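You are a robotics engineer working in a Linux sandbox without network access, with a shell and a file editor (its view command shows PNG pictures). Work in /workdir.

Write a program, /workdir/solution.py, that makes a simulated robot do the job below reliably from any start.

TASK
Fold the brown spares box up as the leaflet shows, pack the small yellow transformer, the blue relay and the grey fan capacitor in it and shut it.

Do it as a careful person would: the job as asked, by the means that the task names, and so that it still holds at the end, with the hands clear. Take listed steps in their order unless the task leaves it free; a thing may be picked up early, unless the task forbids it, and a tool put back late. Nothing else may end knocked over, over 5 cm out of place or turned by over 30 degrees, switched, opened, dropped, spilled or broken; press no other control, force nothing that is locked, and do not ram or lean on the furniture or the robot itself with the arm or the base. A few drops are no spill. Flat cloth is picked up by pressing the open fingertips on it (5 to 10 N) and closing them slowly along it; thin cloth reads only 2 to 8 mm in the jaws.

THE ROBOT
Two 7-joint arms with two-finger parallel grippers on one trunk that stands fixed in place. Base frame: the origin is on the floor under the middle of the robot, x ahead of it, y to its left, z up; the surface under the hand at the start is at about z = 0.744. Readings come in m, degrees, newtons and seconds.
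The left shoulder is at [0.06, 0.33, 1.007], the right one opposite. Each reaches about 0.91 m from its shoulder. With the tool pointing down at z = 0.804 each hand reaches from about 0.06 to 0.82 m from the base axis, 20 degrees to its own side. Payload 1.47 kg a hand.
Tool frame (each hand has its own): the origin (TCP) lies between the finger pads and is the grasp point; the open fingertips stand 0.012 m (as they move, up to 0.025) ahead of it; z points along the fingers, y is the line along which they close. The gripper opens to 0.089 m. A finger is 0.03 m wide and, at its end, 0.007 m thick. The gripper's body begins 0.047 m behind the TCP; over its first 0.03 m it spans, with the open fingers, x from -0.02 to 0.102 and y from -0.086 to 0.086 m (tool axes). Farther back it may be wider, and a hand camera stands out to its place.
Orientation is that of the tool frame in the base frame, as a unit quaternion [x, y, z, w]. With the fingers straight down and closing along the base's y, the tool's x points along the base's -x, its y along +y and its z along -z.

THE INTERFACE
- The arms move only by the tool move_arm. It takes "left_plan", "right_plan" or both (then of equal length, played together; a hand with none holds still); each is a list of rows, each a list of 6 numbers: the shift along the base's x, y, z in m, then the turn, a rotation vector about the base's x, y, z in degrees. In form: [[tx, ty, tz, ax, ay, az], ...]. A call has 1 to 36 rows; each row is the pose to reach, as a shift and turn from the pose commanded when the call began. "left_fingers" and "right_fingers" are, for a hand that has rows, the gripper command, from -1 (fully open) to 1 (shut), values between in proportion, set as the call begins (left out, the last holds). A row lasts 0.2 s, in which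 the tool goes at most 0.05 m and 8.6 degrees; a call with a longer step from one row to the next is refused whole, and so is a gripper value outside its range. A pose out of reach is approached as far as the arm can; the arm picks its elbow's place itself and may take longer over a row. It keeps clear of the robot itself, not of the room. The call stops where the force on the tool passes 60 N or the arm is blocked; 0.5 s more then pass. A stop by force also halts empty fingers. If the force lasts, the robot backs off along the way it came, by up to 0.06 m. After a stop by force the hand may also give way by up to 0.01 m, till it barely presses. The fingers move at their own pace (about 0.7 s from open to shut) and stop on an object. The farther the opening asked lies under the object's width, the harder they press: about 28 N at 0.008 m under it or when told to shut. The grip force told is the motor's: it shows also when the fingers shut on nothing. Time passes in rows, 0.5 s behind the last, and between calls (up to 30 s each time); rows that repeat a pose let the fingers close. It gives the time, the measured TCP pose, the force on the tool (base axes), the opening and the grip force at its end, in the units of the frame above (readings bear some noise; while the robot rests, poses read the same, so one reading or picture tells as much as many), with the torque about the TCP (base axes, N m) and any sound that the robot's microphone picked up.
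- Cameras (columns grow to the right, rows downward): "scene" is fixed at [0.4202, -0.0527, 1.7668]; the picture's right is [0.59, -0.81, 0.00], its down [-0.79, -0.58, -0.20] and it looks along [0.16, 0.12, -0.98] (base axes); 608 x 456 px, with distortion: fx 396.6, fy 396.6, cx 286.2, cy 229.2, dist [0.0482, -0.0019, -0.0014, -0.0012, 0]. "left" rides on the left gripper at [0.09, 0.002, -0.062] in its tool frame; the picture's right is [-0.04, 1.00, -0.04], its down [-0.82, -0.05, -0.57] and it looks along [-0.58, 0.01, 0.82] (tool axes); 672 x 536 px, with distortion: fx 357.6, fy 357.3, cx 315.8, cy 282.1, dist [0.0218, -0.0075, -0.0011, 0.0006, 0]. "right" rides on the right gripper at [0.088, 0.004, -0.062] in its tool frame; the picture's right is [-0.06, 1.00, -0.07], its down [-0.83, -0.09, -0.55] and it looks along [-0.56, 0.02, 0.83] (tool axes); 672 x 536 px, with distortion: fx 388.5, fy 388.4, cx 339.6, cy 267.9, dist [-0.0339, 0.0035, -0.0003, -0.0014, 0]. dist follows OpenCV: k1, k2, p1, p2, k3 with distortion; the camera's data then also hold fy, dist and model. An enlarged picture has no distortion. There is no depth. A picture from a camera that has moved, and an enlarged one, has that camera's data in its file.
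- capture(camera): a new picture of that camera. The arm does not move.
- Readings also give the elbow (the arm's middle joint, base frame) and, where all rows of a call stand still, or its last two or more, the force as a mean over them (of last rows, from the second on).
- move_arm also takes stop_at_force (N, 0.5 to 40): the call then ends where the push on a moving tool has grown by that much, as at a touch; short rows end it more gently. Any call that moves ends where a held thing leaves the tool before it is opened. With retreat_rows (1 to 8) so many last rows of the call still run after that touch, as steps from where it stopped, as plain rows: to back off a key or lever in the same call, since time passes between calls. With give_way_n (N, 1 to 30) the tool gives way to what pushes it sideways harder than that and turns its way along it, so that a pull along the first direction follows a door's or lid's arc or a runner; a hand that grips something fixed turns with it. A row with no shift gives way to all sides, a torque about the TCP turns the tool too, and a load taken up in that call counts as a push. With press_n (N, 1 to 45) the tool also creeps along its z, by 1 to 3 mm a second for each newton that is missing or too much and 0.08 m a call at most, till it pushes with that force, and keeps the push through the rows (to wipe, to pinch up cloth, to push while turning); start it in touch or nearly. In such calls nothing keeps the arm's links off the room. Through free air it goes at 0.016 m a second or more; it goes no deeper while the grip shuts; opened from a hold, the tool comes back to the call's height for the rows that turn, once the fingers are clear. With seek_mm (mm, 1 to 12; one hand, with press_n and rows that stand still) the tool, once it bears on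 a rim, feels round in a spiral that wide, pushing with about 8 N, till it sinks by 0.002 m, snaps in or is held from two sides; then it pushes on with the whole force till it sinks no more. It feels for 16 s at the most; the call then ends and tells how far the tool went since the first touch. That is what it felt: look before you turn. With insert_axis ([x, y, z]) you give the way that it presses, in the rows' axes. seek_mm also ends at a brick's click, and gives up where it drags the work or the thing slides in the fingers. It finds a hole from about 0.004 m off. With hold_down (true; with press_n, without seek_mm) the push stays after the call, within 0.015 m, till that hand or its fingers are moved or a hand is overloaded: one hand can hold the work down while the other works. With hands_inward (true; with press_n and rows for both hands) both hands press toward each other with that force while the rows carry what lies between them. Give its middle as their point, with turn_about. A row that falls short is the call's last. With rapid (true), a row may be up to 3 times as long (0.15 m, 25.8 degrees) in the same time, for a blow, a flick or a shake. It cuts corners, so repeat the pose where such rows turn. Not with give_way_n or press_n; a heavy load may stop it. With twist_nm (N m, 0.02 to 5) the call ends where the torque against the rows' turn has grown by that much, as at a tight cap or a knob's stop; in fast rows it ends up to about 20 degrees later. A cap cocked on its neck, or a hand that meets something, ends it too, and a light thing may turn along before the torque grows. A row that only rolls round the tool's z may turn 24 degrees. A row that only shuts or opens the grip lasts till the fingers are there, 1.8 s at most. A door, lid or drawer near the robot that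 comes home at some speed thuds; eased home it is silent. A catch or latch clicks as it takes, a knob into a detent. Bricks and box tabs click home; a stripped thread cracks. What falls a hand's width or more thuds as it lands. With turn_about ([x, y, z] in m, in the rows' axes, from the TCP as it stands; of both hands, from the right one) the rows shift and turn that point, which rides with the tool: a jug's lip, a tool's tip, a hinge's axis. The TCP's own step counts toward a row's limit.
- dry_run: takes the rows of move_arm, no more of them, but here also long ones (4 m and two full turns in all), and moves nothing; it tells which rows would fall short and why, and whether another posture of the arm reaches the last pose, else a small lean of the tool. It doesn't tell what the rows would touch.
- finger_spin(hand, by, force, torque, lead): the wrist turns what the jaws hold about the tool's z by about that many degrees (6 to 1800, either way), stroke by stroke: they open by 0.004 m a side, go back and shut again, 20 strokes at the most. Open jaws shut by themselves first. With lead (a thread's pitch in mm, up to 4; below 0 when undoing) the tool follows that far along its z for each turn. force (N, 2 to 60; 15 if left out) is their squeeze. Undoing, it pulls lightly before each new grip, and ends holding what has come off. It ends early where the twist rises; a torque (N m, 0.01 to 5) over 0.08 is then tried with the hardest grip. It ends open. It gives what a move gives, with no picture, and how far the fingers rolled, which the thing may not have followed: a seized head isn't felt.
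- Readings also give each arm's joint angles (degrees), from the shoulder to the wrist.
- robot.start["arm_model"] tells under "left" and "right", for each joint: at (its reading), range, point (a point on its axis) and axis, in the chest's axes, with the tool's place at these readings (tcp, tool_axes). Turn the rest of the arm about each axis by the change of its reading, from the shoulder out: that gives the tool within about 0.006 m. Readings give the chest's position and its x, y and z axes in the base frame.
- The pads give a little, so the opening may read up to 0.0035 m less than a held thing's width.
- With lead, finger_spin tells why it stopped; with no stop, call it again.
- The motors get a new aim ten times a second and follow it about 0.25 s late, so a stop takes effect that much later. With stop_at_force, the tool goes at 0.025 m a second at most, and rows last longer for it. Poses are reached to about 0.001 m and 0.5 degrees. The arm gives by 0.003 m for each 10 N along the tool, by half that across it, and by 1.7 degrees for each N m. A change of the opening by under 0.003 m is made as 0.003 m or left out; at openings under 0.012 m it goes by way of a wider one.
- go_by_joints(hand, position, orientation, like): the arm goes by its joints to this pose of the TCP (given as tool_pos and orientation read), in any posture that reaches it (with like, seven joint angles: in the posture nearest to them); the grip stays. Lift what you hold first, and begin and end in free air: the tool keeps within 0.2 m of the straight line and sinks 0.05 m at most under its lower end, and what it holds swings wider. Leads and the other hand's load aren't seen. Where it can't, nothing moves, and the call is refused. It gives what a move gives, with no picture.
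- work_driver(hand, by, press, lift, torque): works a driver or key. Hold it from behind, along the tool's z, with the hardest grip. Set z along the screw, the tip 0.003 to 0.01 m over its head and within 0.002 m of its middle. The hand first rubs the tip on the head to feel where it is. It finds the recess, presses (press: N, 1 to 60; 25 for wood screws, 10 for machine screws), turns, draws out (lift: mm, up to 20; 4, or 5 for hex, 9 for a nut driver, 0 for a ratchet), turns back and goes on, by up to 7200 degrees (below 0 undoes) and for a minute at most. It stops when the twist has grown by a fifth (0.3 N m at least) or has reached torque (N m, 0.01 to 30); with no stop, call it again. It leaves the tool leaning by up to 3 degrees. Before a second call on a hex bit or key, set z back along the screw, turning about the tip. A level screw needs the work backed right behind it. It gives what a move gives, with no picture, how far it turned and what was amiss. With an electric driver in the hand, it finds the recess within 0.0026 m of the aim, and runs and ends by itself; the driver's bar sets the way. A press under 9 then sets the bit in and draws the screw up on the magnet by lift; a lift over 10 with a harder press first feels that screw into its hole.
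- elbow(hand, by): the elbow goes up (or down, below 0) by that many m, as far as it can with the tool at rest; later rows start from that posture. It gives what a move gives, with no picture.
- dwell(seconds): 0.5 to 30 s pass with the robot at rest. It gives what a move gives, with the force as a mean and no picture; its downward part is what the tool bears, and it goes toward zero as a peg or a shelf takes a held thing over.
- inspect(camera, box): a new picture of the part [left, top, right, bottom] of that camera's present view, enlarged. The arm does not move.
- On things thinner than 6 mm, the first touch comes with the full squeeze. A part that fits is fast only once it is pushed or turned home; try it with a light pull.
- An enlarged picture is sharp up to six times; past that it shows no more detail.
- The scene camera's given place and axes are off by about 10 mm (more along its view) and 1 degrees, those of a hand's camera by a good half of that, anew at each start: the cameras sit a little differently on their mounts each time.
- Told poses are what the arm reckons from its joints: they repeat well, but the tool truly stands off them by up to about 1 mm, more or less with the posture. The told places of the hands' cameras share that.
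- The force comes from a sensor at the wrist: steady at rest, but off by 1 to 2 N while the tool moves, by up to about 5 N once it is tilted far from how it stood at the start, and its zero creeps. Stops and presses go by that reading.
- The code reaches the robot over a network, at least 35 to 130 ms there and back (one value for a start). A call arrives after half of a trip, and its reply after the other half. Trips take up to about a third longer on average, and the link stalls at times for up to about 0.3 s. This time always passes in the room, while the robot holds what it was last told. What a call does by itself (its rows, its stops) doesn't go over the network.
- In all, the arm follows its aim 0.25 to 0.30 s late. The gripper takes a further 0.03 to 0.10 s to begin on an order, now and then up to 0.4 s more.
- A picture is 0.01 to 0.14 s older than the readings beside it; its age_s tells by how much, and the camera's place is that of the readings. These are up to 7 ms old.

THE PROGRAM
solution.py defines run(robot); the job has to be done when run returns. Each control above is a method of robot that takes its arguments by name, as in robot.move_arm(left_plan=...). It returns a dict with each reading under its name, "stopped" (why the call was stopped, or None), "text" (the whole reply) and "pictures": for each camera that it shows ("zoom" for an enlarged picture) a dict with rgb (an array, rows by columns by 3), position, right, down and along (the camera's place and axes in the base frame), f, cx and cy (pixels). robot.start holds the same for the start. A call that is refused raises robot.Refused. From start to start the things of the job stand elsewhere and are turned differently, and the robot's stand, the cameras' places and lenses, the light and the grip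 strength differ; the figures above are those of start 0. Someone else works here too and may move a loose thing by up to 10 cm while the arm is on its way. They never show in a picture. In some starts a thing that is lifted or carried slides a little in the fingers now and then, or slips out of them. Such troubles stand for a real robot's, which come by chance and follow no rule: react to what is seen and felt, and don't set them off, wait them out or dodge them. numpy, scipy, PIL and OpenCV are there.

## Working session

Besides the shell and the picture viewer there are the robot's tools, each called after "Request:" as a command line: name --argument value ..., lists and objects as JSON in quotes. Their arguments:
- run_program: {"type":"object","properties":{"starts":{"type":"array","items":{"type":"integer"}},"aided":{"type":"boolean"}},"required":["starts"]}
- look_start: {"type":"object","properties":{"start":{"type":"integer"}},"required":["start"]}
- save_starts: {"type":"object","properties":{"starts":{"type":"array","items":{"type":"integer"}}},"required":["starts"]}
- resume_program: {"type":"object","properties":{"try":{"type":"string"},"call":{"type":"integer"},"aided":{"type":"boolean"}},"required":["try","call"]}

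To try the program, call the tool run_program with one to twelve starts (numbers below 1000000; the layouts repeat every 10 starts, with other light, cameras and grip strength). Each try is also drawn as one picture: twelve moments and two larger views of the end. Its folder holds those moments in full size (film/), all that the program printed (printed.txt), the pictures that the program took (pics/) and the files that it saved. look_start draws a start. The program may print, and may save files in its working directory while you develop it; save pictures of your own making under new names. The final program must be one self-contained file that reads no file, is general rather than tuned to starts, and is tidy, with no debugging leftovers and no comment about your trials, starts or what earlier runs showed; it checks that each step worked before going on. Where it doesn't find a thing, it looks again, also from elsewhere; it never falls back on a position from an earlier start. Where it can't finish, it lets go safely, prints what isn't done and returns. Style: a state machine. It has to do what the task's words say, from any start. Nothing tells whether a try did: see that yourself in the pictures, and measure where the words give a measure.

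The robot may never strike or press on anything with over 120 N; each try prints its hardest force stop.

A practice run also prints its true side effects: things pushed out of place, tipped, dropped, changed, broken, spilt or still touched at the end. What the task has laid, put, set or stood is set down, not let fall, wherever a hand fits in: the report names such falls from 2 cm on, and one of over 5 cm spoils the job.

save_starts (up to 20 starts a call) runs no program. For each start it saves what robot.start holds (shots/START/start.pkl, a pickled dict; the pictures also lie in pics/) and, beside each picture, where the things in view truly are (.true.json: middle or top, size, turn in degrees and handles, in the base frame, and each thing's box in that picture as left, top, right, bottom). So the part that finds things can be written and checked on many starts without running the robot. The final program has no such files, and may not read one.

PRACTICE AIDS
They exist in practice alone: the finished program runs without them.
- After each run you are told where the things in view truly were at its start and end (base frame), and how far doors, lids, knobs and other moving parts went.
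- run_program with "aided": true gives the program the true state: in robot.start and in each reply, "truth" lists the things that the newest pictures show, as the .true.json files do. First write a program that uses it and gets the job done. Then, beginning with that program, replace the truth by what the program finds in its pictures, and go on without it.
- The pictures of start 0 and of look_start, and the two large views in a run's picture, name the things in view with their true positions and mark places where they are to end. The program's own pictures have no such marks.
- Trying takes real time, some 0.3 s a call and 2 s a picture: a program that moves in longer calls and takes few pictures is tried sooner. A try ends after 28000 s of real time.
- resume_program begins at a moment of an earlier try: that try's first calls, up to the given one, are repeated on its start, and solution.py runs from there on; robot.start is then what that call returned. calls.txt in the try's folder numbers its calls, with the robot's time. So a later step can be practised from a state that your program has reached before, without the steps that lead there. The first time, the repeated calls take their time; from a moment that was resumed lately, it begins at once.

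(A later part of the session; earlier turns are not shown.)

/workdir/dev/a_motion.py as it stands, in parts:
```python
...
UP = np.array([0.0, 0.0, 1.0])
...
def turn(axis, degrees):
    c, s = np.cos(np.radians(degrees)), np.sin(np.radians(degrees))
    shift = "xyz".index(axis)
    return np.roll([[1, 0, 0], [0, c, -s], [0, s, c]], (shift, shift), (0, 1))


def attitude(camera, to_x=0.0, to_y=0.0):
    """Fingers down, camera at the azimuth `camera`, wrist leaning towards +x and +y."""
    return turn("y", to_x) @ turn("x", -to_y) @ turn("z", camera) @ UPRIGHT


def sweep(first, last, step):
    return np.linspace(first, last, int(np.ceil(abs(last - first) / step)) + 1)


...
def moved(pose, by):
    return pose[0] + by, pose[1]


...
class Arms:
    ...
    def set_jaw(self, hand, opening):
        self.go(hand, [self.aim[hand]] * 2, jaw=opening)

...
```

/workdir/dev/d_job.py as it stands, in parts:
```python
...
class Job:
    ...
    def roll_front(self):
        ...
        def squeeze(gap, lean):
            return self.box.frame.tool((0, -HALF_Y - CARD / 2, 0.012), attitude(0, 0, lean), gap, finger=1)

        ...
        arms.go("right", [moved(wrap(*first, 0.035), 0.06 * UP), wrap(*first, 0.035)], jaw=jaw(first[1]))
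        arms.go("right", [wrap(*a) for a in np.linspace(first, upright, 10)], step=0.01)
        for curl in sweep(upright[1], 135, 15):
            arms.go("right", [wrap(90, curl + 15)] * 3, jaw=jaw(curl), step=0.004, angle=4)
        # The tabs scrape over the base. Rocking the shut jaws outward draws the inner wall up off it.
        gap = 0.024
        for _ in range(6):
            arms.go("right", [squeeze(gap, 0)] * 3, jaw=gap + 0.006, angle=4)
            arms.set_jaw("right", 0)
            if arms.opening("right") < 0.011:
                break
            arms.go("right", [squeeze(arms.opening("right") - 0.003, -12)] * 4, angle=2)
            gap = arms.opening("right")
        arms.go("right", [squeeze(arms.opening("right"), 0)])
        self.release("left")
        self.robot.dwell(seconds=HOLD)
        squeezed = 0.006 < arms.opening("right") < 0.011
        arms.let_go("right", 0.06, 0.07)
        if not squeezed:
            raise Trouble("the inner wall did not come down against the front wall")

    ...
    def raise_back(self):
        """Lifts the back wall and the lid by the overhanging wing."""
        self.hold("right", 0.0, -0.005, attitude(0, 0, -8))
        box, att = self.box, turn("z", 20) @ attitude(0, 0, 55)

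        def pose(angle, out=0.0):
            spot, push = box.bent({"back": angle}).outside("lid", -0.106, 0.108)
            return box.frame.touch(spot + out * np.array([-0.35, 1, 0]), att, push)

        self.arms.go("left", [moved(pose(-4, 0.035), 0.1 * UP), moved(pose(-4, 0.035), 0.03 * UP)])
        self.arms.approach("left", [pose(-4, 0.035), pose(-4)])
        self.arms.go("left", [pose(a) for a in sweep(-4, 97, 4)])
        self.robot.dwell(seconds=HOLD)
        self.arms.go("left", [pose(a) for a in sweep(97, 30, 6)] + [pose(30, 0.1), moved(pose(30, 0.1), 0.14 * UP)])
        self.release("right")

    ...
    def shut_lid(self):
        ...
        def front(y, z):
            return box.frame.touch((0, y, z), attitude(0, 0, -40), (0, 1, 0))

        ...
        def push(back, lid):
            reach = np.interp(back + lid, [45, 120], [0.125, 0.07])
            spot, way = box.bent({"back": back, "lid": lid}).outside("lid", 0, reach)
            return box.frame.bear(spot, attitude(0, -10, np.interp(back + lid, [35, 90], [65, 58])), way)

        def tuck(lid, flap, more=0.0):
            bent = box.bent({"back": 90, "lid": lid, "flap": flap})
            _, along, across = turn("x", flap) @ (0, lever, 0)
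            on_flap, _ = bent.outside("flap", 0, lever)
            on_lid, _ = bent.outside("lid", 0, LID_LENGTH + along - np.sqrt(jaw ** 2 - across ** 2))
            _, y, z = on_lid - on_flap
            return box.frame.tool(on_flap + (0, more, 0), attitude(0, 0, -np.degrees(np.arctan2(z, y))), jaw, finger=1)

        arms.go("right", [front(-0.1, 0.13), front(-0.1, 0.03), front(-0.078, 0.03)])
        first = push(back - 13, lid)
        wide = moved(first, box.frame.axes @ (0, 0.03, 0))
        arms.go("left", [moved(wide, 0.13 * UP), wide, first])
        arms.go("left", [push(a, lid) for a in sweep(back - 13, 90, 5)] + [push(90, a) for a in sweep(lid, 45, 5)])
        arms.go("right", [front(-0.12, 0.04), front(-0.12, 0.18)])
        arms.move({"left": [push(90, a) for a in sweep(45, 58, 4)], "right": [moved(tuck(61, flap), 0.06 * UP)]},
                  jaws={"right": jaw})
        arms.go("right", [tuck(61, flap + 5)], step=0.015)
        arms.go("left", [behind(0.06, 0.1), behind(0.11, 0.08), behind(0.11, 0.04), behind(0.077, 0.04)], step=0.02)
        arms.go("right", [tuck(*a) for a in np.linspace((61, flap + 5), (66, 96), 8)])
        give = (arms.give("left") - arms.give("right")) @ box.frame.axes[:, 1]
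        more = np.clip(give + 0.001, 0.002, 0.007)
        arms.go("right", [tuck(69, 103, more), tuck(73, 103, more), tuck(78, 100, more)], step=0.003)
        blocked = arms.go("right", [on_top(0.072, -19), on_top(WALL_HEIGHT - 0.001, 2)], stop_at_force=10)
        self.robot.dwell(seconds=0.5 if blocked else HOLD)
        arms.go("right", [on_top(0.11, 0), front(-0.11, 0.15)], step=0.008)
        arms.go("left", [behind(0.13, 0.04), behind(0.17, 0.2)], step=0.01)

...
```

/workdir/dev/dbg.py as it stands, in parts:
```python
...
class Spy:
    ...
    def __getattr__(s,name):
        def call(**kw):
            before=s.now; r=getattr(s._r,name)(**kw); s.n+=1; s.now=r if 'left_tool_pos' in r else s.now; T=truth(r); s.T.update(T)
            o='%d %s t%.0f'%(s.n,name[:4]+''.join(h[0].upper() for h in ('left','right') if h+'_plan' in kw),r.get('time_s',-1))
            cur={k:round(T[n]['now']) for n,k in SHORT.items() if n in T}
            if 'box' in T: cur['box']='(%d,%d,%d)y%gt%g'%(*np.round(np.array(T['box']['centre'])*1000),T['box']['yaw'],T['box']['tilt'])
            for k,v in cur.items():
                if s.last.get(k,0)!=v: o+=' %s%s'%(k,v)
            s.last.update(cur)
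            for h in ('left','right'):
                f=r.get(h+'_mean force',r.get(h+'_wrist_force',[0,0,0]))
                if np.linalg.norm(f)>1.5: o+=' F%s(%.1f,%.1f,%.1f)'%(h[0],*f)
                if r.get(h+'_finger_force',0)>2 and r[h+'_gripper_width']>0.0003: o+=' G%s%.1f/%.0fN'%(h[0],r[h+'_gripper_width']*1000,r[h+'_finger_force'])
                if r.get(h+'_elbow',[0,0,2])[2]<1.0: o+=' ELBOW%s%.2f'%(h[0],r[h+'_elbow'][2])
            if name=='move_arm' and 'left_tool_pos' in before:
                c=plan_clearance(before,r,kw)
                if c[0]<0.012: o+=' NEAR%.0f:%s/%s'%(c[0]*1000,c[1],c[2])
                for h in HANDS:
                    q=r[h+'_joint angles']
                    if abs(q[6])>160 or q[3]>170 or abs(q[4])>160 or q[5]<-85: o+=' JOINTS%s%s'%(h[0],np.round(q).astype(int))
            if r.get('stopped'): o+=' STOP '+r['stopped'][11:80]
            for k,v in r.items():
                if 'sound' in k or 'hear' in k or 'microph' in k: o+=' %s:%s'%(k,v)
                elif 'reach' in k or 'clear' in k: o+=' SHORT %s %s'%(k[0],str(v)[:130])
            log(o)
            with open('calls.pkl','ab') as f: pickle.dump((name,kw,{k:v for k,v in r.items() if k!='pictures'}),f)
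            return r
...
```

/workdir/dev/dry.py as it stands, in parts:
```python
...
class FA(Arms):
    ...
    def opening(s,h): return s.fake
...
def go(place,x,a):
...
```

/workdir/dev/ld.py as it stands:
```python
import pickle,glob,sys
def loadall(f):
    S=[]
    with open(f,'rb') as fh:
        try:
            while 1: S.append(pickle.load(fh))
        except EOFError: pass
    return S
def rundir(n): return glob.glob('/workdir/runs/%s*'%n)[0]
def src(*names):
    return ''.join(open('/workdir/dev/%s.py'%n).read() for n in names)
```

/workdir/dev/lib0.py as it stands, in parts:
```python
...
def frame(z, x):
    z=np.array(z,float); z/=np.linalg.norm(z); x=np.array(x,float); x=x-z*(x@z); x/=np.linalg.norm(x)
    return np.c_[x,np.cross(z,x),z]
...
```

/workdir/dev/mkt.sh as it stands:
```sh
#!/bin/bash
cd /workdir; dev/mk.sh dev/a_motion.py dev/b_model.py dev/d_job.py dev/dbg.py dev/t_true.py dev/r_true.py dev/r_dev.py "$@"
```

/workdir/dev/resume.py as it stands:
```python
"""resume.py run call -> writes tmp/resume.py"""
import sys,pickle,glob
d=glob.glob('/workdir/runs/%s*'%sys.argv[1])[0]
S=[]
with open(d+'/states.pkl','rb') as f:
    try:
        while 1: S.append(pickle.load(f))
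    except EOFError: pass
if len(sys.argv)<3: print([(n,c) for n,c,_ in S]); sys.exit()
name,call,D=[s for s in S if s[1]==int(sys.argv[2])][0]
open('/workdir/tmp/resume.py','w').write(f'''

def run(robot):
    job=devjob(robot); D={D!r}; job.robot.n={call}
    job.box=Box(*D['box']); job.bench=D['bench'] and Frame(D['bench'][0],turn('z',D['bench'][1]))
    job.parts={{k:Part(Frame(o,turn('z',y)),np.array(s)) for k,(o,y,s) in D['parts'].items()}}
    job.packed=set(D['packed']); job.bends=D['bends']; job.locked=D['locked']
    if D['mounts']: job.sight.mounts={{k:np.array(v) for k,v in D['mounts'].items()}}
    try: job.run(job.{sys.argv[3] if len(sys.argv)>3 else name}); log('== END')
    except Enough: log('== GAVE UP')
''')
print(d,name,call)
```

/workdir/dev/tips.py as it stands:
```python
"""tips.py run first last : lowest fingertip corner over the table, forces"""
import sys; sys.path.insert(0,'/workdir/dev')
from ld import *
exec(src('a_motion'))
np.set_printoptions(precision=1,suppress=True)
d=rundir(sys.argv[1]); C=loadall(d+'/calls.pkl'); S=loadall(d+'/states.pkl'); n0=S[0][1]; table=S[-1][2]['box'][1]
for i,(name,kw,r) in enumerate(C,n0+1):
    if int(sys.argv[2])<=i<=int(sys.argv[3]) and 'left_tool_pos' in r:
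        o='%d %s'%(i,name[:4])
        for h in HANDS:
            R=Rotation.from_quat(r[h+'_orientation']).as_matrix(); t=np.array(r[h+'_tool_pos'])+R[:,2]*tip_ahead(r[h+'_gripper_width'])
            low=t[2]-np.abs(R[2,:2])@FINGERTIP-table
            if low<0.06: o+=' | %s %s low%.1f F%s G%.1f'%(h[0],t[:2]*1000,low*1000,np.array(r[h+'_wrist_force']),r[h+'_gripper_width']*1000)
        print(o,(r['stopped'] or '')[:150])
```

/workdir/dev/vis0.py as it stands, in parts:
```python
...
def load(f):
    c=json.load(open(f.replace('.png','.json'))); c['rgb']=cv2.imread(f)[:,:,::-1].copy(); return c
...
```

Request:
run_program --starts '[1,4,6,9]' --aided true

```text
start 1: the program ran to its end; ended at 993 s after 539 calls; force stops 0; side effects: none; picture: runs/053_start1/film.png
truly, at the start (base frame, m): brown spares box middle [0.599, 0.141, 0.751], turned 17.0 degrees; small yellow transformer middle [0.513, -0.128, 0.762], turned -59.0 degrees; brown spares box inside top [0.598, 0.143, 0.752], turned 17.0 degrees; blue relay middle [0.691, -0.077, 0.76], turned -148.0 degrees; grey fan capacitor middle [0.635, -0.163, 0.76], turned 164.0 degrees; brown spares box left back ear middle [0.464, 0.204, 0.751], turned to 0.0 degrees (shut 90.0, open 0.0); brown spares box left front ear middle [0.523, 0.011, 0.751], turned to -0.0 degrees (shut 90.0, open 0.0); brown spares box left lid wing middle [0.445, 0.302, 0.751], turned to 0.0 degrees (shut 90.0, open 0.0); brown spares box left side middle [0.493, 0.109, 0.751], turned to 0.0 degrees (shut 90.0, open 0.0); brown spares box back wall middle [0.569, 0.237, 0.751], turned to -0.0 degrees (shut 90.0, open 0.0); brown spares box lid middle [0.541, 0.329, 0.751], turned to -0.0 degrees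 (shut 90.0, open 0.0); brown spares box inner wall middle [0.645, -0.007, 0.751], turned to -0.0 degrees (shut 90.0, open 0.0); brown spares box wall top middle [0.637, 0.019, 0.751], turned to -0.0 degrees (shut 90.0, open 0.0); brown spares box lid flap middle [0.515, 0.416, 0.751], turned to 0.0 degrees (shut 90.0, open 0.0); brown spares box front wall middle [0.629, 0.045, 0.751], turned to -0.0 degrees (shut 90.0, open 0.0); brown spares box right back ear middle [0.675, 0.269, 0.751], turned to 0.0 degrees (shut 90.0, open 0.0)
truly, at the end (base frame, m): brown spares box middle [0.515, -0.328, 0.751], turned -10.0 degrees; small yellow transformer middle [0.475, -0.338, 0.765], turned -11.0 degrees; brown spares box inside top [0.515, -0.327, 0.752], turned -10.0 degrees; blue relay middle [0.485, -0.286, 0.763], turned 170.0 degrees; grey fan capacitor middle [0.551, -0.325, 0.763], turned 79.0 degrees; brown spares box wall top middle [0.502, -0.401, 0.799], turned to 83.1 degrees (shut 90.0, open 0.0); brown spares box lid middle [0.54, -0.183, 0.845], turned to 17.9 degrees (shut 90.0, open 0.0); brown spares box lid flap middle [0.545, -0.156, 0.925], turned to 55.0 degrees (shut 90.0, open 0.0); brown spares box inner wall middle [0.502, -0.397, 0.776], turned to 96.0 degrees (shut 90.0, open 0.0); brown spares box left lid wing middle [0.459, -0.183, 0.857], turned to 95.5 degrees (shut 90.0, open 0.0); brown spares box right lid wing middle [0.617, -0.211, 0.857], turned to 96.5 degrees (shut 90.0, open 0.0); brown spares box front wall middle [0.501, -0.404, 0.775], turned to 89.4 degrees (shut 90.0, open 0.0); brown spares box left side middle [0.429, -0.313, 0.775], turned to 90.0 degrees (shut 90.0, open 0.0); brown spares box left back ear middle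 [0.469, -0.246, 0.775], turned to 90.1 degrees (shut 90.0, open 0.0); brown spares box right side middle [0.6, -0.344, 0.775], turned to 88.9 degrees (shut 90.0, open 0.0); brown spares box right back ear middle [0.586, -0.267, 0.775], turned to 90.5 degrees (shut 90.0, open 0.0)
truly, parts that move: brown spares box left back ear turns from 90 (shut) to 0 (open) degrees: 0 at the start, -70.4 to 156.8 on the way, 90.1 at the end; brown spares box left front ear turns from 90 (shut) to 0 (open) degrees: -0 at the start, -70.4 to 152.5 on the way, 89.6 at the end; brown spares box left lid wing turns from 90 (shut) to 0 (open) degrees: 0 at the start, 0 to 163.6 on the way, 95.5 at the end; brown spares box left side turns from 90 (shut) to 0 (open) degrees: 0 at the start, 0 to 158.4 on the way, 90 at the end; brown spares box back wall turns from 90 (shut) to 0 (open) degrees: -0 at the start, -1.1 to 90.5 on the way, 42.3 at the end; brown spares box lid turns from 90 (shut) to 0 (open) degrees: -0 at the start, -0.8 to 42.9 on the way, 17.9 at the end; brown spares box inner wall turns from 90 (shut) to 0 (open) degrees: -0 at the start, -0 to 109.3 on the way, 96 at the end; brown spares box wall top turns from 90 (shut) to 0 (open) degrees: -0 at the start, -0 to 97.7 on the way, 83.1 at the end

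start 4: the program ran to its end; ended at 879 s after 504 calls; force stops 0; side effects: none; picture: runs/053_start4/film.png
truly, at the start (base frame, m): brown spares box middle [0.596, 0.092, 0.748], turned -48.0 degrees; small yellow transformer middle [0.779, -0.122, 0.757], turned -68.0 degrees; brown spares box inside top [0.597, 0.093, 0.749], turned -48.0 degrees; blue relay middle [0.617, -0.178, 0.757], turned 161.0 degrees; grey fan capacitor middle [0.707, -0.16, 0.756], turned -54.0 degrees; brown spares box left front ear middle [0.446, 0.106, 0.748], turned to -0.0 degrees (shut 90.0, open 0.0); brown spares box left side middle [0.522, 0.174, 0.748], turned to 0.0 degrees (shut 90.0, open 0.0); brown spares box front wall middle [0.521, 0.025, 0.748], turned to -0.0 degrees (shut 90.0, open 0.0); brown spares box wall top middle [0.5, 0.006, 0.748], turned to -0.0 degrees (shut 90.0, open 0.0); brown spares box inner wall middle [0.48, -0.011, 0.748], turned to -0.0 degrees (shut 90.0, open 0.0); brown spares box left back ear middle [0.597, 0.241, 0.748], turned to 0.0 degrees (shut 90.0, open 0.0); brown spares box back wall middle [0.671, 0.159, 0.748], turned to -0.0 degrees (shut 90.0, open 0.0); brown spares box right front ear middle [0.593, -0.059, 0.748], turned to -0.0 degrees (shut 90.0, open 0.0); brown spares box right side middle [0.669, 0.009, 0.748], turned to 0.0 degrees (shut 90.0, open 0.0); brown spares box left lid wing middle [0.678, 0.299, 0.748], turned to 0.0 degrees (shut 90.0, open 0.0); brown spares box right back ear middle [0.744, 0.076, 0.748], turned to 0.0 degrees (shut 90.0, open 0.0)
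truly, at the end (base frame, m): brown spares box middle [0.568, 0.091, 0.748], turned 0.0 degrees; brown spares box wall top middle [0.568, 0.018, 0.796], turned to 83.0 degrees (shut 90.0, open 0.0); brown spares box back wall middle [0.568, 0.169, 0.772], turned to 87.4 degrees (shut 90.0, open 0.0); brown spares box lid flap middle [0.568, 0.026, 0.777], turned to 87.3 degrees (shut 90.0, open 0.0); brown spares box front wall middle [0.568, 0.014, 0.772], turned to 89.4 degrees (shut 90.0, open 0.0); brown spares box inner wall middle [0.568, 0.022, 0.773], turned to 96.1 degrees (shut 90.0, open 0.0); brown spares box lid middle [0.568, 0.098, 0.796], turned to 92.2 degrees (shut 90.0, open 0.0); brown spares box left lid wing middle [0.488, 0.095, 0.778], turned to 95.7 degrees (shut 90.0, open 0.0); brown spares box left side middle [0.482, 0.091, 0.772], turned to 90.0 degrees (shut 90.0, open 0.0); brown spares box right lid wing middle [0.648, 0.095, 0.778], turned to 95.5 degrees (shut 90.0, open 0.0); brown spares box right side middle [0.655, 0.091, 0.772], turned to 90.2 degrees (shut 90.0, open 0.0); blue plug middle [0.528, 0.594, 0.752], turned 41.0 degrees; black plug middle [0.639, 0.606, 0.752], turned -45.0 degrees
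truly, parts that move: brown spares box left front ear turns from 90 (shut) to 0 (open) degrees: -0 at the start, -71.5 to 153.2 on the way, 89.6 at the end; brown spares box left side turns from 90 (shut) to 0 (open) degrees: 0 at the start, 0 to 159.2 on the way, 90 at the end; brown spares box front wall turns from 90 (shut) to 0 (open) degrees: -0 at the start, -1.6 to 90.6 on the way, 89.4 at the end; brown spares box wall top turns from 90 (shut) to 0 (open) degrees: -0 at the start, -0 to 97.8 on the way, 83 at the end; brown spares box inner wall turns from 90 (shut) to 0 (open) degrees: -0 at the start, -0 to 110.4 on the way, 96.1 at the end; brown spares box left back ear turns from 90 (shut) to 0 (open) degrees: 0 at the start, -73.2 to 158.5 on the way, 89.4 at the end; brown spares box back wall turns from 90 (shut) to 0 (open) degrees: -0 at the start, -1.1 to 90.5 on the way, 87.4 at the end; brown spares box right front ear turns from 90 (shut) to 0 (open) degrees: -0 at the start, -69.3 to 151.7 on the way, 89.6 at the end

start 6: the program ran to its end; ended at 904 s after 481 calls; force stops 0; side effects: none; picture: runs/053_start6/film.png
truly, at the start (base frame, m): brown spares box middle [0.575, 0.323, 0.733], turned 13.0 degrees; small yellow transformer middle [0.492, 0.037, 0.743], turned 130.0 degrees; brown spares box inside top [0.574, 0.324, 0.735], turned 13.0 degrees; blue relay middle [0.709, -0.012, 0.742], turned -70.0 degrees; grey fan capacitor middle [0.503, 0.106, 0.741], turned -33.0 degrees; brown spares box left back ear middle [0.445, 0.396, 0.733], turned to 0.0 degrees (shut 90.0, open 0.0); brown spares box left side middle [0.467, 0.298, 0.733], turned to 0.0 degrees (shut 90.0, open 0.0); brown spares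 box left front ear middle [0.489, 0.198, 0.733], turned to -0.0 degrees (shut 90.0, open 0.0); brown spares box left lid wing middle [0.433, 0.495, 0.733], turned to 0.0 degrees (shut 90.0, open 0.0); brown spares box inner wall middle [0.609, 0.171, 0.733], turned to 0.0 degrees (shut 90.0, open 0.0); brown spares box back wall middle [0.553, 0.421, 0.733], turned to -0.0 degrees (shut 90.0, open 0.0); brown spares box wall top middle [0.603, 0.198, 0.733], turned to -0.0 degrees (shut 90.0, open 0.0); brown spares box lid middle [0.532, 0.514, 0.733], turned to 0.0 degrees (shut 90.0, open 0.0); brown spares box front wall middle [0.597, 0.224, 0.733], turned to -0.0 degrees (shut 90.0, open 0.0); brown spares box lid flap middle [0.512, 0.603, 0.733], turned to 0.0 degrees (shut 90.0, open 0.0); brown spares box right back ear middle [0.66, 0.445, 0.733], turned to 0.0 degrees (shut 90.0, open 0.0)
truly, at the end (base frame, m): brown spares box middle [0.516, 0.102, 0.733], turned 7.0 degrees; brown spares box inside top [0.516, 0.104, 0.735], turned 7.0 degrees; brown spares box wall top middle [0.525, 0.029, 0.782], turned to 83.0 degrees (shut 90.0, open 0.0); brown spares box back wall middle [0.506, 0.179, 0.757], turned to 87.5 degrees (shut 90.0, open 0.0); brown spares box front wall middle [0.525, 0.026, 0.757], turned to 89.4 degrees (shut 90.0, open 0.0); brown spares box lid flap middle [0.524, 0.037, 0.761], turned to 86.7 degrees (shut 90.0, open 0.0); brown spares box inner wall middle [0.524, 0.033, 0.758], turned to 96.1 degrees (shut 90.0, open 0.0); brown spares box lid middle [0.515, 0.109, 0.781], turned to 92.9 degrees (shut 90.0, open 0.0); brown spares box left lid wing middle [0.436, 0.097, 0.762], turned to 95.2 degrees (shut 90.0, open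 0.0); brown spares box left side middle [0.43, 0.092, 0.757], turned to 89.9 degrees (shut 90.0, open 0.0); brown spares box right lid wing middle [0.595, 0.116, 0.762], turned to 95.0 degrees (shut 90.0, open 0.0); brown spares box right side middle [0.601, 0.113, 0.757], turned to 91.3 degrees (shut 90.0, open 0.0); leaflet middle [0.862, 0.333, 0.864], turned -85.0 degrees
truly, parts that move: brown spares box left back ear turns from 90 (shut) to 0 (open) degrees: 0 at the start, -74.7 to 158.2 on the way, 89.9 at the end; brown spares box left side turns from 90 (shut) to 0 (open) degrees: 0 at the start, 0 to 159.7 on the way, 89.9 at the end; brown spares box left front ear turns from 90 (shut) to 0 (open) degrees: -0 at the start, -72.5 to 153.4 on the way, 89.6 at the end; brown spares box left lid wing turns from 90 (shut) to 0 (open) degrees: 0 at the start, 0 to 163.2 on the way, 95.2 at the end; brown spares box inner wall turns from 90 (shut) to 0 (open) degrees: 0 at the start, 0 to 114.2 on the way, 96.1 at the end; brown spares box back wall turns from 90 (shut) to 0 (open) degrees: -0 at the start, -1.1 to 90.6 on the way, 87.5 at the end; brown spares box wall top turns from 90 (shut) to 0 (open) degrees: -0 at the start, -0 to 97.8 on the way, 83 at the end; brown spares box lid turns from 90 (shut) to 0 (open) degrees: 0 at the start, -0.2 to 92.9 on the way, 92.9 at the end

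start 9: the program ran to its end; ended at 921 s after 486 calls; force stops 0; side effects: none; picture: runs/053_start9/film.png
truly, at the start (base frame, m): brown spares box middle [0.629, 0.14, 0.744], turned -2.0 degrees; small yellow transformer middle [0.785, 0.085, 0.753], turned 30.0 degrees; brown spares box inside top [0.629, 0.142, 0.745], turned -2.0 degrees; blue relay middle [0.76, -0.1, 0.753], turned 154.0 degrees; grey fan capacitor middle [0.653, -0.186, 0.752], turned -82.0 degrees; brown spares box left back ear middle [0.522, 0.244, 0.744], turned to 0.0 degrees (shut 90.0, open 0.0); brown spares box left side middle [0.518, 0.144, 0.744], turned to -0.0 degrees (shut 90.0, open 0.0); brown spares box left lid wing middle [0.535, 0.343, 0.744], turned to 0.0 degrees (shut 90.0, open 0.0); brown spares box left front ear middle [0.514, 0.042, 0.744], turned to -0.0 degrees (shut 90.0, open 0.0); brown spares box back wall middle [0.632, 0.241, 0.744], turned to -0.0 degrees (shut 90.0, open 0.0); brown spares box lid middle [0.636, 0.336, 0.744], turned to 0.0 degrees (shut 90.0, open 0.0); brown spares box front wall middle [0.625, 0.039, 0.744], turned to -0.0 degrees (shut 90.0, open 0.0)
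truly, at the end (base frame, m): brown spares box wall top middle [0.592, 0.001, 0.792], turned to 85.5 degrees (shut 90.0, open 0.0); brown spares box front wall middle [0.592, -0.003, 0.768], turned to 89.4 degrees (shut 90.0, open 0.0); brown spares box lid flap middle [0.593, 0.009, 0.771], turned to 86.5 degrees (shut 90.0, open 0.0); brown spares box inner wall middle [0.592, 0.004, 0.769], turned to 93.7 degrees (shut 90.0, open 0.0); brown spares box back wall middle [0.608, 0.151, 0.768], turned to 87.4 degrees (shut 90.0, open 0.0); brown spares box lid middle [0.601, 0.081, 0.791], turned to 93.2 degrees (shut 90.0, open 0.0); brown spares box left lid wing middle [0.52, 0.087, 0.773], turned to 94.6 degrees (shut 90.0, open 0.0); brown spares box left side middle [0.514, 0.083, 0.768], turned to 90.2 degrees (shut 90.0, open 0.0); brown spares box right lid wing middle [0.68, 0.069, 0.773], turned to 97.3 degrees (shut 90.0, open 0.0); brown spares box right side middle [0.686, 0.064, 0.768], turned to 90.4 degrees (shut 90.0, open 0.0)
truly, parts that move: brown spares box left back ear turns from 90 (shut) to 0 (open) degrees: 0 at the start, -71.9 to 157.6 on the way, 89.4 at the end; brown spares box left side turns from 90 (shut) to 0 (open) degrees: -0 at the start, -0 to 158.9 on the way, 90.2 at the end; brown spares box left lid wing turns from 90 (shut) to 0 (open) degrees: 0 at the start, -0.1 to 163.1 on the way, 94.6 at the end; brown spares box left front ear turns from 90 (shut) to 0 (open) degrees: -0 at the start, -72 to 153.4 on the way, 89.6 at the end; brown spares box back wall turns from 90 (shut) to 0 (open) degrees: -0 at the start, -1.1 to 90.5 on the way, 87.4 at the end; brown spares box lid turns from 90 (shut) to 0 (open) degrees: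 0 at the start, -0.2 to 93.2 on the way, 93.2 at the end; brown spares box front wall turns from 90 (shut) to 0 (open) degrees: -0 at the start, -1.2 to 90.6 on the way, 89.4 at the end; brown spares box lid flap turns from 90 (shut) to 0 (open) degrees: 0 at the start, -1.4 to 103.8 on the way, 86.5 at the end
```

```bash
cd /workdir; python3 dev/s.py 053 | cut -c1-130 | awk '/JOINTS/{if(j++%6)next}1' | grep -vE '^[a-z_]+@[0-9]+ *$'
```

```text
##### 053_start1 539 992.8 s move_arm
    TABLE 0.7498330901930099 [0.749, 0.752]
survey@0 box(599,141,751)y17t0 
    PRINT While trying to set the parts aside: stopped in row 8 (right hand): the held thing left the tool; the commanded pose is 
    PRINT While trying to set the parts aside: stopped in row 10 (right hand): the held thing left the tool; the commanded pose is
sides@126 box(631,-45,751)y17t0 
sides@137 box(451,101,751)y-97t0 
    164 JOINTSl[  20   36  -37  129   70   82 -167]
sides@152 box(450,98,751)y-93t0 LS91 LFE-37 LBE-37 
sides@169 box(450,103,751)y-98t0 RS88 RFE-24 RBE-24 
ears@189 box(450,102,751)y-98t0 LFE88 LBE91 
ears@214 box(450,102,751)y-98t0 RFE89 RBE91 
front_wall@243 box(450,102,751)y-98t0 FW48 
roll@263 box(528,72,751)y-6t0 
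roll@274 box(528,72,751)y-6t0 FW52 WT39 
roll@290 box(532,69,751)y-6t0 FW90 WT76 IW103 
    322 STOP row 11 (right hand): the force on the tool changed by as much as was  heard:click, click
roll@316 WT83 IW96 box(535,73,751)y-6t0 
back_wall@330 box(535,73,751)y-6t0 BW41 
    381 JOINTSr[  23   20    0  144  136   79 -169]
    389 JOINTSr[  24   23    2  139  139   75 -169]
wings@350 box(569,77,751)y-7t0 RW96 LW96 
flap@405 box(567,75,751)y-7t0 FL55 
pack@423 box(567,76,751)y-7t0 
pack@461 box(568,77,751)y-7t0 
shut@491 box(555,-56,751)y-8t0 BW44 LID17 
shut@507 box(535,-192,751)y-9t0 
shut@523 box(515,-328,751)y-10t0 
GAVE UP  
##### 053_start4 504 879.4 s capture
    TABLE 0.746533332859924 [0.746, 0.749]
survey@0 box(596,92,748)y-48t0 
    PRINT While trying to set the parts aside: the fingers did not close on the part
sides@106 box(524,26,748)y-48t0 
sides@116 box(452,103,748)y-89t0 
sides@130 box(454,104,748)y-88t0 LS91 LFE-38 LBE-39 Fmax25
sides@145 box(456,105,748)y-89t0 RS91 RFE-37 RBE-38 Fmax26
ears@164 LFE88 box(459,106,748)y-89t0 LBE92 
ears@189 RFE87 box(461,106,748)y-89t0 RBE91 
    229 JOINTSr[  52   29  -21  144  116   65 -166]
front_wall@218 box(464,106,748)y-89t0 FW48 
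roll@238 box(530,79,748)y0t0 
roll@249 FW52 WT38 box(531,79,748)y0t0 
roll@265 RFE90 FW90 WT76 IW103 box(532,83,748)y0t0 
    315 STOP row 12 (right hand): the force on the tool changed by as much as was  heard:click, click
roll@309 WT83 IW96 
back_wall@322 box(533,83,748)y0t0 BW41 
    380 JOINTSr[  23   26    1  134  130   76 -165]
wings@341 box(570,90,748)y0t0 RW96 LW96 
flap@395 FL55 box(568,89,748)y0t0 
shut@483 box(568,91,748)y0t0 BW90 LID92 FL87 
shut@501 LBE89 BW87 
END  
##### 053_start6 481 904.2 s capture
    TABLE 0.7319333328606519 [0.732, 0.735]
survey@0 box(575,323,733)y13t0 
sides@91 box(593,-16,733)y10t0 
sides@102 box(405,106,733)y-80t0 
    129 JOINTSl[  -2    7    5  160   94   52 -164]
sides@117 box(408,106,733)y-78t0 LS92 LFE-39 LBE-40 Fmax29
sides@133 RS92 RFE-37 RBE-40 box(410,107,733)y-79t0 Fmax31
ears@153 box(413,108,733)y-78t0 LFE89 LBE92 
ears@178 RFE90 box(416,109,733)y-78t0 RBE92 
front_wall@207 box(419,108,733)y-78t0 FW48 
roll@227 box(478,88,733)y7t0 
roll@238 FW52 WT39 box(479,88,733)y7t0 
roll@254 FW90 WT73 IW106 box(480,88,733)y7t0 
    298 STOP row 9 (right hand): the force on the tool changed by as much as was a heard:click, click
roll@293 WT83 IW96 box(481,88,733)y7t0 
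back_wall@305 box(482,89,733)y7t0 BW41 
wings@324 box(517,103,733)y7t0 RW95 LW95 
flap@379 FL55 box(516,102,733)y7t0 
shut@461 box(516,102,733)y7t0 BW90 LID93 FL87 
END  
##### 053_start9 486 920.7 s capture
    TABLE 0.742433138726781 [0.742, 0.745]
survey@0 box(629,140,744)y-2t0 
sides@91 box(613,-52,744)y-2t0 
sides@102 box(486,106,744)y-94t0 
    128 JOINTSl[   6   34  -23  127   68   74 -163]
sides@117 box(487,105,744)y-92t0 LS91 LFE-38 LBE-38 
sides@133 box(488,107,744)y-94t0 RS90 RFE-36 RBE-36 Fmax23
ears@152 box(489,107,744)y-94t0 LFE88 LBE91 
ears@176 box(490,107,744)y-94t0 RFE88 RBE92 
front_wall@204 box(492,107,744)y-94t0 FW46 
roll@223 box(558,73,744)y-6t0 
roll@234 box(560,73,744)y-6t0 FW52 WT40 
roll@249 box(564,72,744)y-6t0 FW90 WT76 IW103 
    283 STOP row 11 (right hand): the force on the tool changed by as much as was  heard:click, click
roll@277 WT86 IW94 box(565,74,744)y-6t0 
    PRINT While trying to raise the back wall: the left hand met something on its way
back_wall@290 box(567,73,744)y-6t0 
back_wall@305 box(568,74,744)y-6t0 BW41 
    360 JOINTSr[   1   27    8  134  107   81 -163]
    367 JOINTSr[  11   30   16  129  135   69 -171]
wings@324 box(599,77,744)y-6t0 RW98 LW95 
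flap@378 FL55 box(599,75,744)y-6t0 
pack@414 box(600,75,744)y-6t0 
shut@465 box(600,74,744)y-6t0 BW87 LID93 FL86 RBE89 
END  
```

```bash
cd /workdir; sed -n '/shut at call 491/,/shut at call 507/p' runs/053_start1/log.txt | cut -c1-150; grep -B3 -A2 PRINT runs/053_start1/log.txt | cut -c1-130;  sed -n '/back_wall at call 290/,/back_wall at call 305/p' runs/053_start9/log.txt | cut -c1-130; python3 dev/tips.py 053_start9 299 302 | cut -c1-200; sed -n '/roll at call 265/,/roll at call 309/p' runs/053_start4/log.txt | cut -c1-110 | tail -26
```

```text
== shut at call 491
492 moveLR t862
493 capt t-1
494 capt t-1
495 moveR t865 box(568,78,751)y-7t0
496 moveL t869
497 moveL t874 FW90 BW90 LID43 box(569,77,751)y-7t0 Fl(-0.7,1.2,1.6) Fr(-0.1,-1.5,0.1)
498 moveR t876 FW89 BW59 LID20 box(558,-10,751)y-8t0
499 moveLR t879 BW57 box(556,-21,751)y-9t0
500 moveR t881 BW45 LID17 box(555,-56,751)y-8t0 NEAR11:knuckle1/knuckle-1
501 moveL t884
502 moveR t886
503 moveR t889
504 moveR t890 BW44
505 dwel t895
506 moveR t900
507 moveL t905
== shut at call 507
46 moveR t62 Gr45.6/27N
47 moveR t63 Gr45.6/28N
48 moveR t65 STOP row 8 (right hand): the held thing left the tool; the commanded pose 
PRINT While trying to set the parts aside: stopped in row 8 (right hand): the held thing left the tool; the commanded pose is now 
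49 moveR t68 STOP row 2 (right hand): the force on the tool changed by as much as was a
50 moveR t69
--
81 moveR t111 Gr34.0/28N
82 moveR t112 Fr(-0.2,-0.2,-1.7) Gr34.0/28N
83 moveR t115 STOP row 10 (right hand): the held thing left the tool; the commanded pose
PRINT While trying to set the parts aside: stopped in row 10 (right hand): the held thing left the tool; the commanded pose is now
84 moveR t117 Fr(-0.5,-0.4,1.4) STOP row 2 (right hand): the force on the tool changed by as much as was a
85 moveR t119
== back_wall at call 290
291 moveLR t536
292 capt t-1
293 capt t-1
294 moveR t538
295 moveR t541
296 moveR t542
297 moveR t544 box(567,75,744)y-6t0 Fr(-2.5,-2.6,11.8)
298 capt t-1
299 capt t-1
300 moveL t547 box(567,76,744)y-6t0 Fr(-2.0,-2.8,14.5)
301 moveL t550 box(569,74,744)y-6t0 Fr(-0.8,-3.9,14.3) STOP row 2 (left hand): the force on the tool changed by as much as was as
PRINT While trying to raise the back wall: the left hand met something on its way
302 moveR t552 box(567,73,744)y-6t0
303 moveR t554
304 moveL t555
305 moveL t558
== back_wall at call 305
300 move | l [474.8 356.3] low9.6 F[ 0.  -0.2  1. ] G0.0 | r [566.8  74.3] low1.7 F[-2.  -2.8 14.5] G0.0 
301 move | l [479.7 335. ] low-20.2 F[ 0.  -0.4  1.2] G0.0 | r [567.8  72.9] low1.9 F[-0.8 -3.9 14.3] G0.0 stopped in row 2 (left hand): the force on the tool changed by as much as was asked; the comm
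302 move | l [479.8 335.3] low-20.5 F[ 0.1 -0.4  1.1] G0.0 
285 moveR t474 IW35 Fl(-5.1,1.8,15.8) Fr(0.1,2.7,3.5)
286 moveR t476 FW89 WT98 IW53 Fl(-4.9,1.6,15.3) Fr(-0.3,0.7,4.9)
287 moveR t478 WT91 IW70 Fl(-4.8,1.7,15.3) Fr(-1.0,-1.7,4.6) Gr22.0/24N
288 moveR t480 WT70 IW102 Fl(-4.8,1.7,15.3) Fr(0.8,-0.1,3.3) Gr14.8/24N
289 moveR t482 WT79 IW86 Fl(-4.7,1.6,15.2) Fr(-0.0,0.9,1.9)
290 moveR t483 WT74 IW96 Fl(-4.5,1.6,15.1) Fr(-1.6,0.6,1.7) Gr15.9/24N
291 moveR t485 WT63 IW108 Fl(-4.4,1.5,15.2) Fr(-0.6,2.9,0.2) Gr15.1/24N
292 moveR t487 FW88 WT74 IW91 Fl(-4.1,1.4,14.9) Fr(-0.7,0.7,1.7)
293 moveR t488 FW89 WT72 IW100 Fl(-4.1,1.4,15.0) Gr14.8/24N
294 moveR t490 WT62 IW109 Fl(-3.9,1.3,14.9) Fr(0.7,2.5,-0.1) Gr15.1/24N
295 moveR t492 FW88 WT74 IW92 Fl(-3.7,1.2,14.8)
296 moveR t494 FW90 WT72 IW101 Fl(-3.7,1.2,14.8) Gr14.5/24N
297 moveR t496 FW89 WT62 IW110 Fl(-3.6,1.2,14.8) Fr(0.2,3.0,-0.3) Gr15.1/24N
298 moveR t498 FW88 WT72 IW94 box(533,79,748)y0t0 Fl(-3.4,1.1,14.6) Fr(0.2,0.7,1.4)
299 moveR t499 FW90 WT70 IW103 Fl(-3.3,1.2,14.6) Fr(-0.5,-1.7,2.2) Gr13.9/23N
300 moveR t501 WT61 IW110 Fl(-3.3,1.1,14.6) Fr(0.3,2.6,0.5) Gr15.1/24N
301 moveR t503 FW88 WT71 IW94 Fl(-2.9,1.4,14.4)
302 moveR t504 FW90 WT70 IW104 Fl(-2.7,1.6,14.3) Fr(-1.6,-1.4,1.1) Gr13.3/23N
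303 moveR t507 FW89 WT61 IW110 Fl(-2.6,1.5,14.3) Fr(-0.6,4.8,0.0) Gr15.7/24N
304 moveR t508 FW90 WT76 IW105 Fl(-2.5,1.2,13.7) Fr(-3.3,-4.7,1.1) Gr9.6/24N
305 moveL t509 box(533,83,748)y0t0 Gr9.3/24N
306 moveL t510 box(532,83,748)y0t0 Gr9.3/24N
307 dwel t515 IW104 Gr9.3/23N
308 moveR t516 IW103
309 moveR t517
== roll at call 309
```

```bash
cd /workdir; python3 - <<'E'
s=open('dev/d_job.py').read()
s=s.replace('''            arms.set_jaw("right", 0)
            if arms.opening("right") < 0.011:
                break
            arms.go("right", [squeeze(arms.opening("right") - 0.003, -12)] * 4, angle=2)
            gap = arms.opening("right")
        arms.go("right", [squeeze(arms.opening("right"), 0)])
''','''            arms.set_jaw("right", 0)
            arms.go("right", [squeeze(0.016, -12)] * 3 + [squeeze(0.0095, 0)] * 3, angle=2)
            gap = arms.opening("right")
            if gap < 0.011:
                break
''')
s=s.replace('''turn("z", 20) @ attitude(0, 0, 55)''','''turn("z", 20) @ attitude(0, -8, 55)''')
s=s.replace('''attitude(0, 0, -40), (0, 1, 0))''','''attitude(0, 0, -58), (0, 1, 0))''')
a=s.index('        arms.go("right", [front(-0.1, 0.13)'); b=s.index('        arms.go("right", [tuck(61, flap + 5)], step=0.015)')
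s=s[:a]+'''        arms.go("right", [front(-0.1, 0.13), front(-0.1, 0.042), front(-0.078, 0.042)], step=0.025)
        first = push(back - 13, lid)
        wide = moved(first, box.frame.axes @ (0, 0.03, 0))
        arms.go("left", [moved(wide, 0.13 * UP), wide, first])
        arms.go("left", [push(a, lid) for a in sweep(back - 13, 90, 5)] + [push(90, a) for a in sweep(lid, 59, 5)])
        arms.go("right", [front(-0.13, 0.05), front(-0.13, 0.16)])
        arms.go("right", [moved(tuck(61, flap), 0.06 * UP)], jaw=jaw)
'''+s[b:]
open('dev/d_job.py','w').write(s)
import pickle
print([(j['range']) for j in pickle.load(open('shots/0/start.pkl','rb'))['arm_model']['right']['joints']])
E
sed -i 's/abs(q\[6\])>160/abs(q[6])>172/' dev/dbg.py; python3 dev/dry.py all | grep -v "'edge:', 'edge:'\]"; python3 dev/resume.py 053_start1 491; dev/mkt.sh tmp/resume.py
```

```text
/workdir/runs/053_start1 shut 491Traceback (most recent call last):
  File "<stdin>", line 27, in <module>
KeyError: 'joints'
```

Request:
resume_program --try "053_start1" --call 491 --aided true

```text
start 1: the program ran to its end; ended at 907 s after 19 calls; force stops 0; side effects: none; picture: runs/054_start1/film.png
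truly, at the start (base frame, m): brown spares box middle [0.599, 0.141, 0.751], turned 17.0 degrees; small yellow transformer middle [0.513, -0.128, 0.762], turned -59.0 degrees; brown spares box inside top [0.598, 0.143, 0.752], turned 17.0 degrees; blue relay middle [0.691, -0.077, 0.76], turned -148.0 degrees; grey fan capacitor middle [0.635, -0.163, 0.76], turned 164.0 degrees; brown spares box left back ear middle [0.464, 0.204, 0.751], turned to 0.0 degrees (shut 90.0, open 0.0); brown spares box left front ear middle [0.523, 0.011, 0.751], turned to -0.0 degrees (shut 90.0, open 0.0); brown spares box left lid wing middle [0.445, 0.302, 0.751], turned to 0.0 degrees (shut 90.0, open 0.0); brown spares box left side middle [0.493, 0.109, 0.751], turned to 0.0 degrees (shut 90.0, open 0.0); brown spares box back wall middle [0.569, 0.237, 0.751], turned to -0.0 degrees (shut 90.0, open 0.0); brown spares box lid middle [0.541, 0.329, 0.751], turned to -0.0 degrees (shut 90.0, open 0.0); brown spares box inner wall middle [0.645, -0.007, 0.751], turned to -0.0 degrees (shut 90.0, open 0.0); brown spares box wall top middle [0.637, 0.019, 0.751], turned to -0.0 degrees (shut 90.0, open 0.0); brown spares box lid flap middle [0.515, 0.416, 0.751], turned to 0.0 degrees (shut 90.0, open 0.0); brown spares box front wall middle [0.629, 0.045, 0.751], turned to -0.0 degrees (shut 90.0, open 0.0); brown spares box right back ear middle [0.675, 0.269, 0.751], turned to 0.0 degrees (shut 90.0, open 0.0)
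truly, at the end (base frame, m): brown spares box middle [0.566, 0.072, 0.751], turned -7.0 degrees; brown spares box wall top middle [0.557, -0.001, 0.799], turned to 83.1 degrees (shut 90.0, open 0.0); brown spares box front wall middle [0.557, -0.005, 0.775], turned to 89.4 degrees (shut 90.0, open 0.0); brown spares box lid flap middle [0.558, 0.007, 0.779], turned to 86.8 degrees (shut 90.0, open 0.0); brown spares box inner wall middle [0.558, 0.002, 0.776], turned to 96.0 degrees (shut 90.0, open 0.0); brown spares box back wall middle [0.575, 0.149, 0.775], turned to 87.4 degrees (shut 90.0, open 0.0); brown spares box lid middle [0.567, 0.079, 0.799], turned to 92.8 degrees (shut 90.0, open 0.0); brown spares box left lid wing middle [0.487, 0.086, 0.78], turned to 95.4 degrees (shut 90.0, open 0.0); brown spares box left side middle [0.48, 0.082, 0.775], turned to 90.0 degrees (shut 90.0, open 0.0); brown spares box right lid wing middle [0.646, 0.066, 0.78], turned to 96.2 degrees (shut 90.0, open 0.0); brown spares box right side middle [0.652, 0.061, 0.775], turned to 89.2 degrees (shut 90.0, open 0.0)
truly, parts that move: brown spares box left back ear turns from 90 (shut) to 0 (open) degrees: 0 at the start, -70.4 to 156.8 on the way, 89.4 at the end; brown spares box left front ear turns from 90 (shut) to 0 (open) degrees: -0 at the start, -70.4 to 152.5 on the way, 89.6 at the end; brown spares box left lid wing turns from 90 (shut) to 0 (open) degrees: 0 at the start, 0 to 163.6 on the way, 95.4 at the end; brown spares box left side turns from 90 (shut) to 0 (open) degrees: 0 at the start, 0 to 158.4 on the way, 90 at the end; brown spares box back wall turns from 90 (shut) to 0 (open) degrees: -0 at the start, -1.1 to 90.5 on the way, 87.4 at the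 end; brown spares box lid turns from 90 (shut) to 0 (open) degrees: -0 at the start, -0.8 to 92.8 on the way, 92.8 at the end; brown spares box inner wall turns from 90 (shut) to 0 (open) degrees: -0 at the start, -0 to 109.3 on the way, 96 at the end; brown spares box wall top turns from 90 (shut) to 0 (open) degrees: -0 at the start, -0 to 97.7 on the way, 83.1 at the end
```

```bash
cd /workdir; cut -c1-150 runs/054*/log.txt | head -40
```

```text
== shut at call 491
492 moveLR t862 LFE90 RFE90 LBE90 FW89 WT83 IW96 BW41 FL55 LW96 RW96 box(568,77,751)y-7t0
493 capt t-1
494 capt t-1
495 moveR t865 LS90 RS89 RBE91
496 moveL t869
497 moveL t875 FW90 BW90 LID57 box(568,75,751)y-7t0 Fl(0.2,1.6,1.4) Fr(-0.6,-1.7,0.3)
498 moveR t876 LID56 box(568,74,751)y-7t0 Fl(0.4,-0.2,1.7)
499 moveR t879 LID55 box(568,73,751)y-7t0 Fl(0.0,0.0,2.0)
500 moveR t880 FW89 LID60 FL57 box(568,77,751)y-7t0 NEAR9:knuckle1/knuckle-1
501 moveL t883 Fl(0.0,1.1,1.1) Fr(-0.1,-0.8,1.3)
502 moveR t885 LID65 FL87 box(568,78,751)y-7t0 Fl(0.2,2.8,1.1) Fr(-0.1,-3.4,2.1) Gr45.2/2N
503 moveR t888 LID78 FL98 Fl(0.2,3.4,1.3) Fr(-0.3,-3.5,0.9)
504 moveR t890 LBE89 RBE89 BW87 LID93 FL87 box(566,72,751)y-7t0
505 dwel t895
506 moveR t899 LW95
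507 moveL t904
== shut at call 507
508 moveLR t907
509 capt t-1
510 capt t-1
== END
```

```bash
cd /workdir; python3 - <<'E'
s=open('dev/d_job.py').read()
s=s.replace("sweep(lid, 59, 5)","sweep(lid, 62, 5)").replace("tuck(61, flap","tuck(62, flap").replace("np.linspace((61, flap + 5)","np.linspace((62, flap + 5)")
open('dev/d_job.py','w').write(s)
import pickle
m=pickle.load(open('shots/0/start.pkl','rb'))['arm_model']['right']; print(str(m)[:900])
E
cat dev/vis0.py; cat runs/053_start4/pics/007_left.json | head -c 900; python3 - <<'E'
import sys; sys.path.insert(0,'/workdir/dev')
from ld import *
L=loadall(rundir('053_start4')+'/looks.pkl')
print([(i,l['call'],l['kind'][0],len(l.get('creases',()))) for i,l in enumerate(L) if l['kind']!='part'])
E
```

```text
{'at': [66.37, -16.82, -37.4, 121.83, -10.66, 71.93, -146.53], 'range': [[-175.0, 175.0], [-116.0, 118.0], [-175.0, 175.0], [-3.0, 181.0], [-175.0, 175.0], [-95.0, 178.0], [-175.0, 175.0]], 'point': [[0.06, -0.33, 0.0], [0.06, -0.33, 0.0], [0.026, -0.4077, 0.2805], [0.0712, -0.3839, 0.2925], [0.3704, -0.2031, 0.259], [0.3704, -0.2031, 0.259], [0.4338, -0.1611, 0.162]], 'axis': [[0.0, 0.0, 1.0], [-0.9161, 0.4009, 0.0], [-0.116, -0.2651, 0.9572], [-0.4947, 0.8511, 0.1758], [0.793, 0.5248, -0.3095], [-0.5519, 0.8339, -0.0001], [0.0007, 0.0003, -1.0]], 'slides': [False, False, False, False, False, False, False], 'tcp': [0.4339, -0.1611, 0.0122], 'tool_axes': [[-1.0, -0.0006, -0.0007], [-0.0006, 1.0, 0.0003], [0.0007, 0.0003, -1.0]]}
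import numpy as np, cv2, json
def load(f):
    c=json.load(open(f.replace('.png','.json'))); c['rgb']=cv2.imread(f)[:,:,::-1].copy(); return c
def project(c,P):
    d=np.asarray(P,float)-c['position']; z=d@np.array(c['along']); x=d@np.array(c['right'])/z; y=d@np.array(c['down'])/z
    k1,k2,p1,p2,k3=c.get('dist') or [0]*5
    r2=x*x+y*y; g=1+r2*(k1+r2*(k2+r2*k3))
    xd=x*g+2*p1*x*y+p2*(r2+2*x*x); yd=y*g+p1*(r2+2*y*y)+2*p2*x*y
    return np.stack([c['cx']+c['f']*xd,c['cy']+c.get('fy',c['f'])*yd],-1)
def rectify(c,o,ex,ey,xr,yr,res):
    X,Y=np.meshgrid(np.arange(xr[0],xr[1],res*np.sign(xr[1]-xr[0])),np.arange(yr[0],yr[1],res*np.sign(yr[1]-yr[0])))
    P=np.array(o)+X[...,None]*np.array(ex)+Y[...,None]*np.array(ey)
    uv=project(c,P).astype(np.float32)
    return cv2.remap(c['rgb'],uv[...,0],uv[...,1],cv2.INTER_LINEAR)
def grid(im,xr,yr,res,step=0.01,col=(0,255,255)):
    o=im.copy()
    for v in np.arange(-1,1,step):
        i=int(round((v-xr[0])/res*np.sign(xr[1]-xr[0]))); j=int(round((v-yr[0])/res*np.sign(yr[1]-yr[0])))
        cv2.line(o,(i,0),(i,9999),col,1); cv2.line(o,(0,j),(9999,j),col,1)
    o=cv2.addWeighted(o,0.25,im,0.75,0)
    for v in np.arange(-1,1,step):
        i=int(round((v-xr[0])/res*np.sign(xr[1]-xr[0]))); j=int(round((v-yr[0])/res*np.sign(yr[1]-yr[0])))
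        cv2.putText(o,'%d'%round(v*1000),(i-10,10),0,0.3,col,1); cv2.putText(o,'%d'%round(v*1000),(0,j+3),0,0.3,col,1)
    return o
{"position": [0.6177, 0.386, 1.0753], "right": [0.0137, -0.9834, 0.1811], "down": [-0.9834, 0.0195, 0.1802], "along": [-0.1807, -0.1806, -0.9668], "f": 322.4, "cx": 329.9, "cy": 276.6, "fy": 323.0, "dist": [0.0144, -0.0076, 0.0001, 0.0002, 0], "model": "radial", "age_s": 0.036}[(0, 7, 'b', 0), (1, 13, 'c', 0), (2, 13, 'b', 0), (17, 109, 't', 0), (18, 119, 't', 0), (19, 133, 't', 0), (20, 139, 't', 0), (21, 148, 't', 3), (22, 154, 't', 0), (23, 164, 't', 6), (24, 168, 't', 0), (25, 174, 't', 0), (26, 193, 't', 2), (27, 199, 't', 0), (28, 218, 't', 4), (29, 222, 't', 1), (30, 228, 't', 0), (31, 238, 't', 1), (32, 242, 't', 2), (33, 253, 't', 2), (34, 259, 't', 0), (35, 268, 't', 2), (36, 274, 't', 0), (37, 313, 't', 2), (38, 322, 't', 2), (39, 325, 't', 2), (40, 331, 't', 0), (41, 341, 't', 2), (42, 344, 't', 4), (43, 395, 't', 4), (44, 398, 't', 1), (45, 413, 't', 1), (46, 417, 't', 0), (48, 434, 't', 0), (51, 457, 't', 0), (54, 478, 't', 0), (56, 487, 't', 3), (57, 504, 't', 3)]
```

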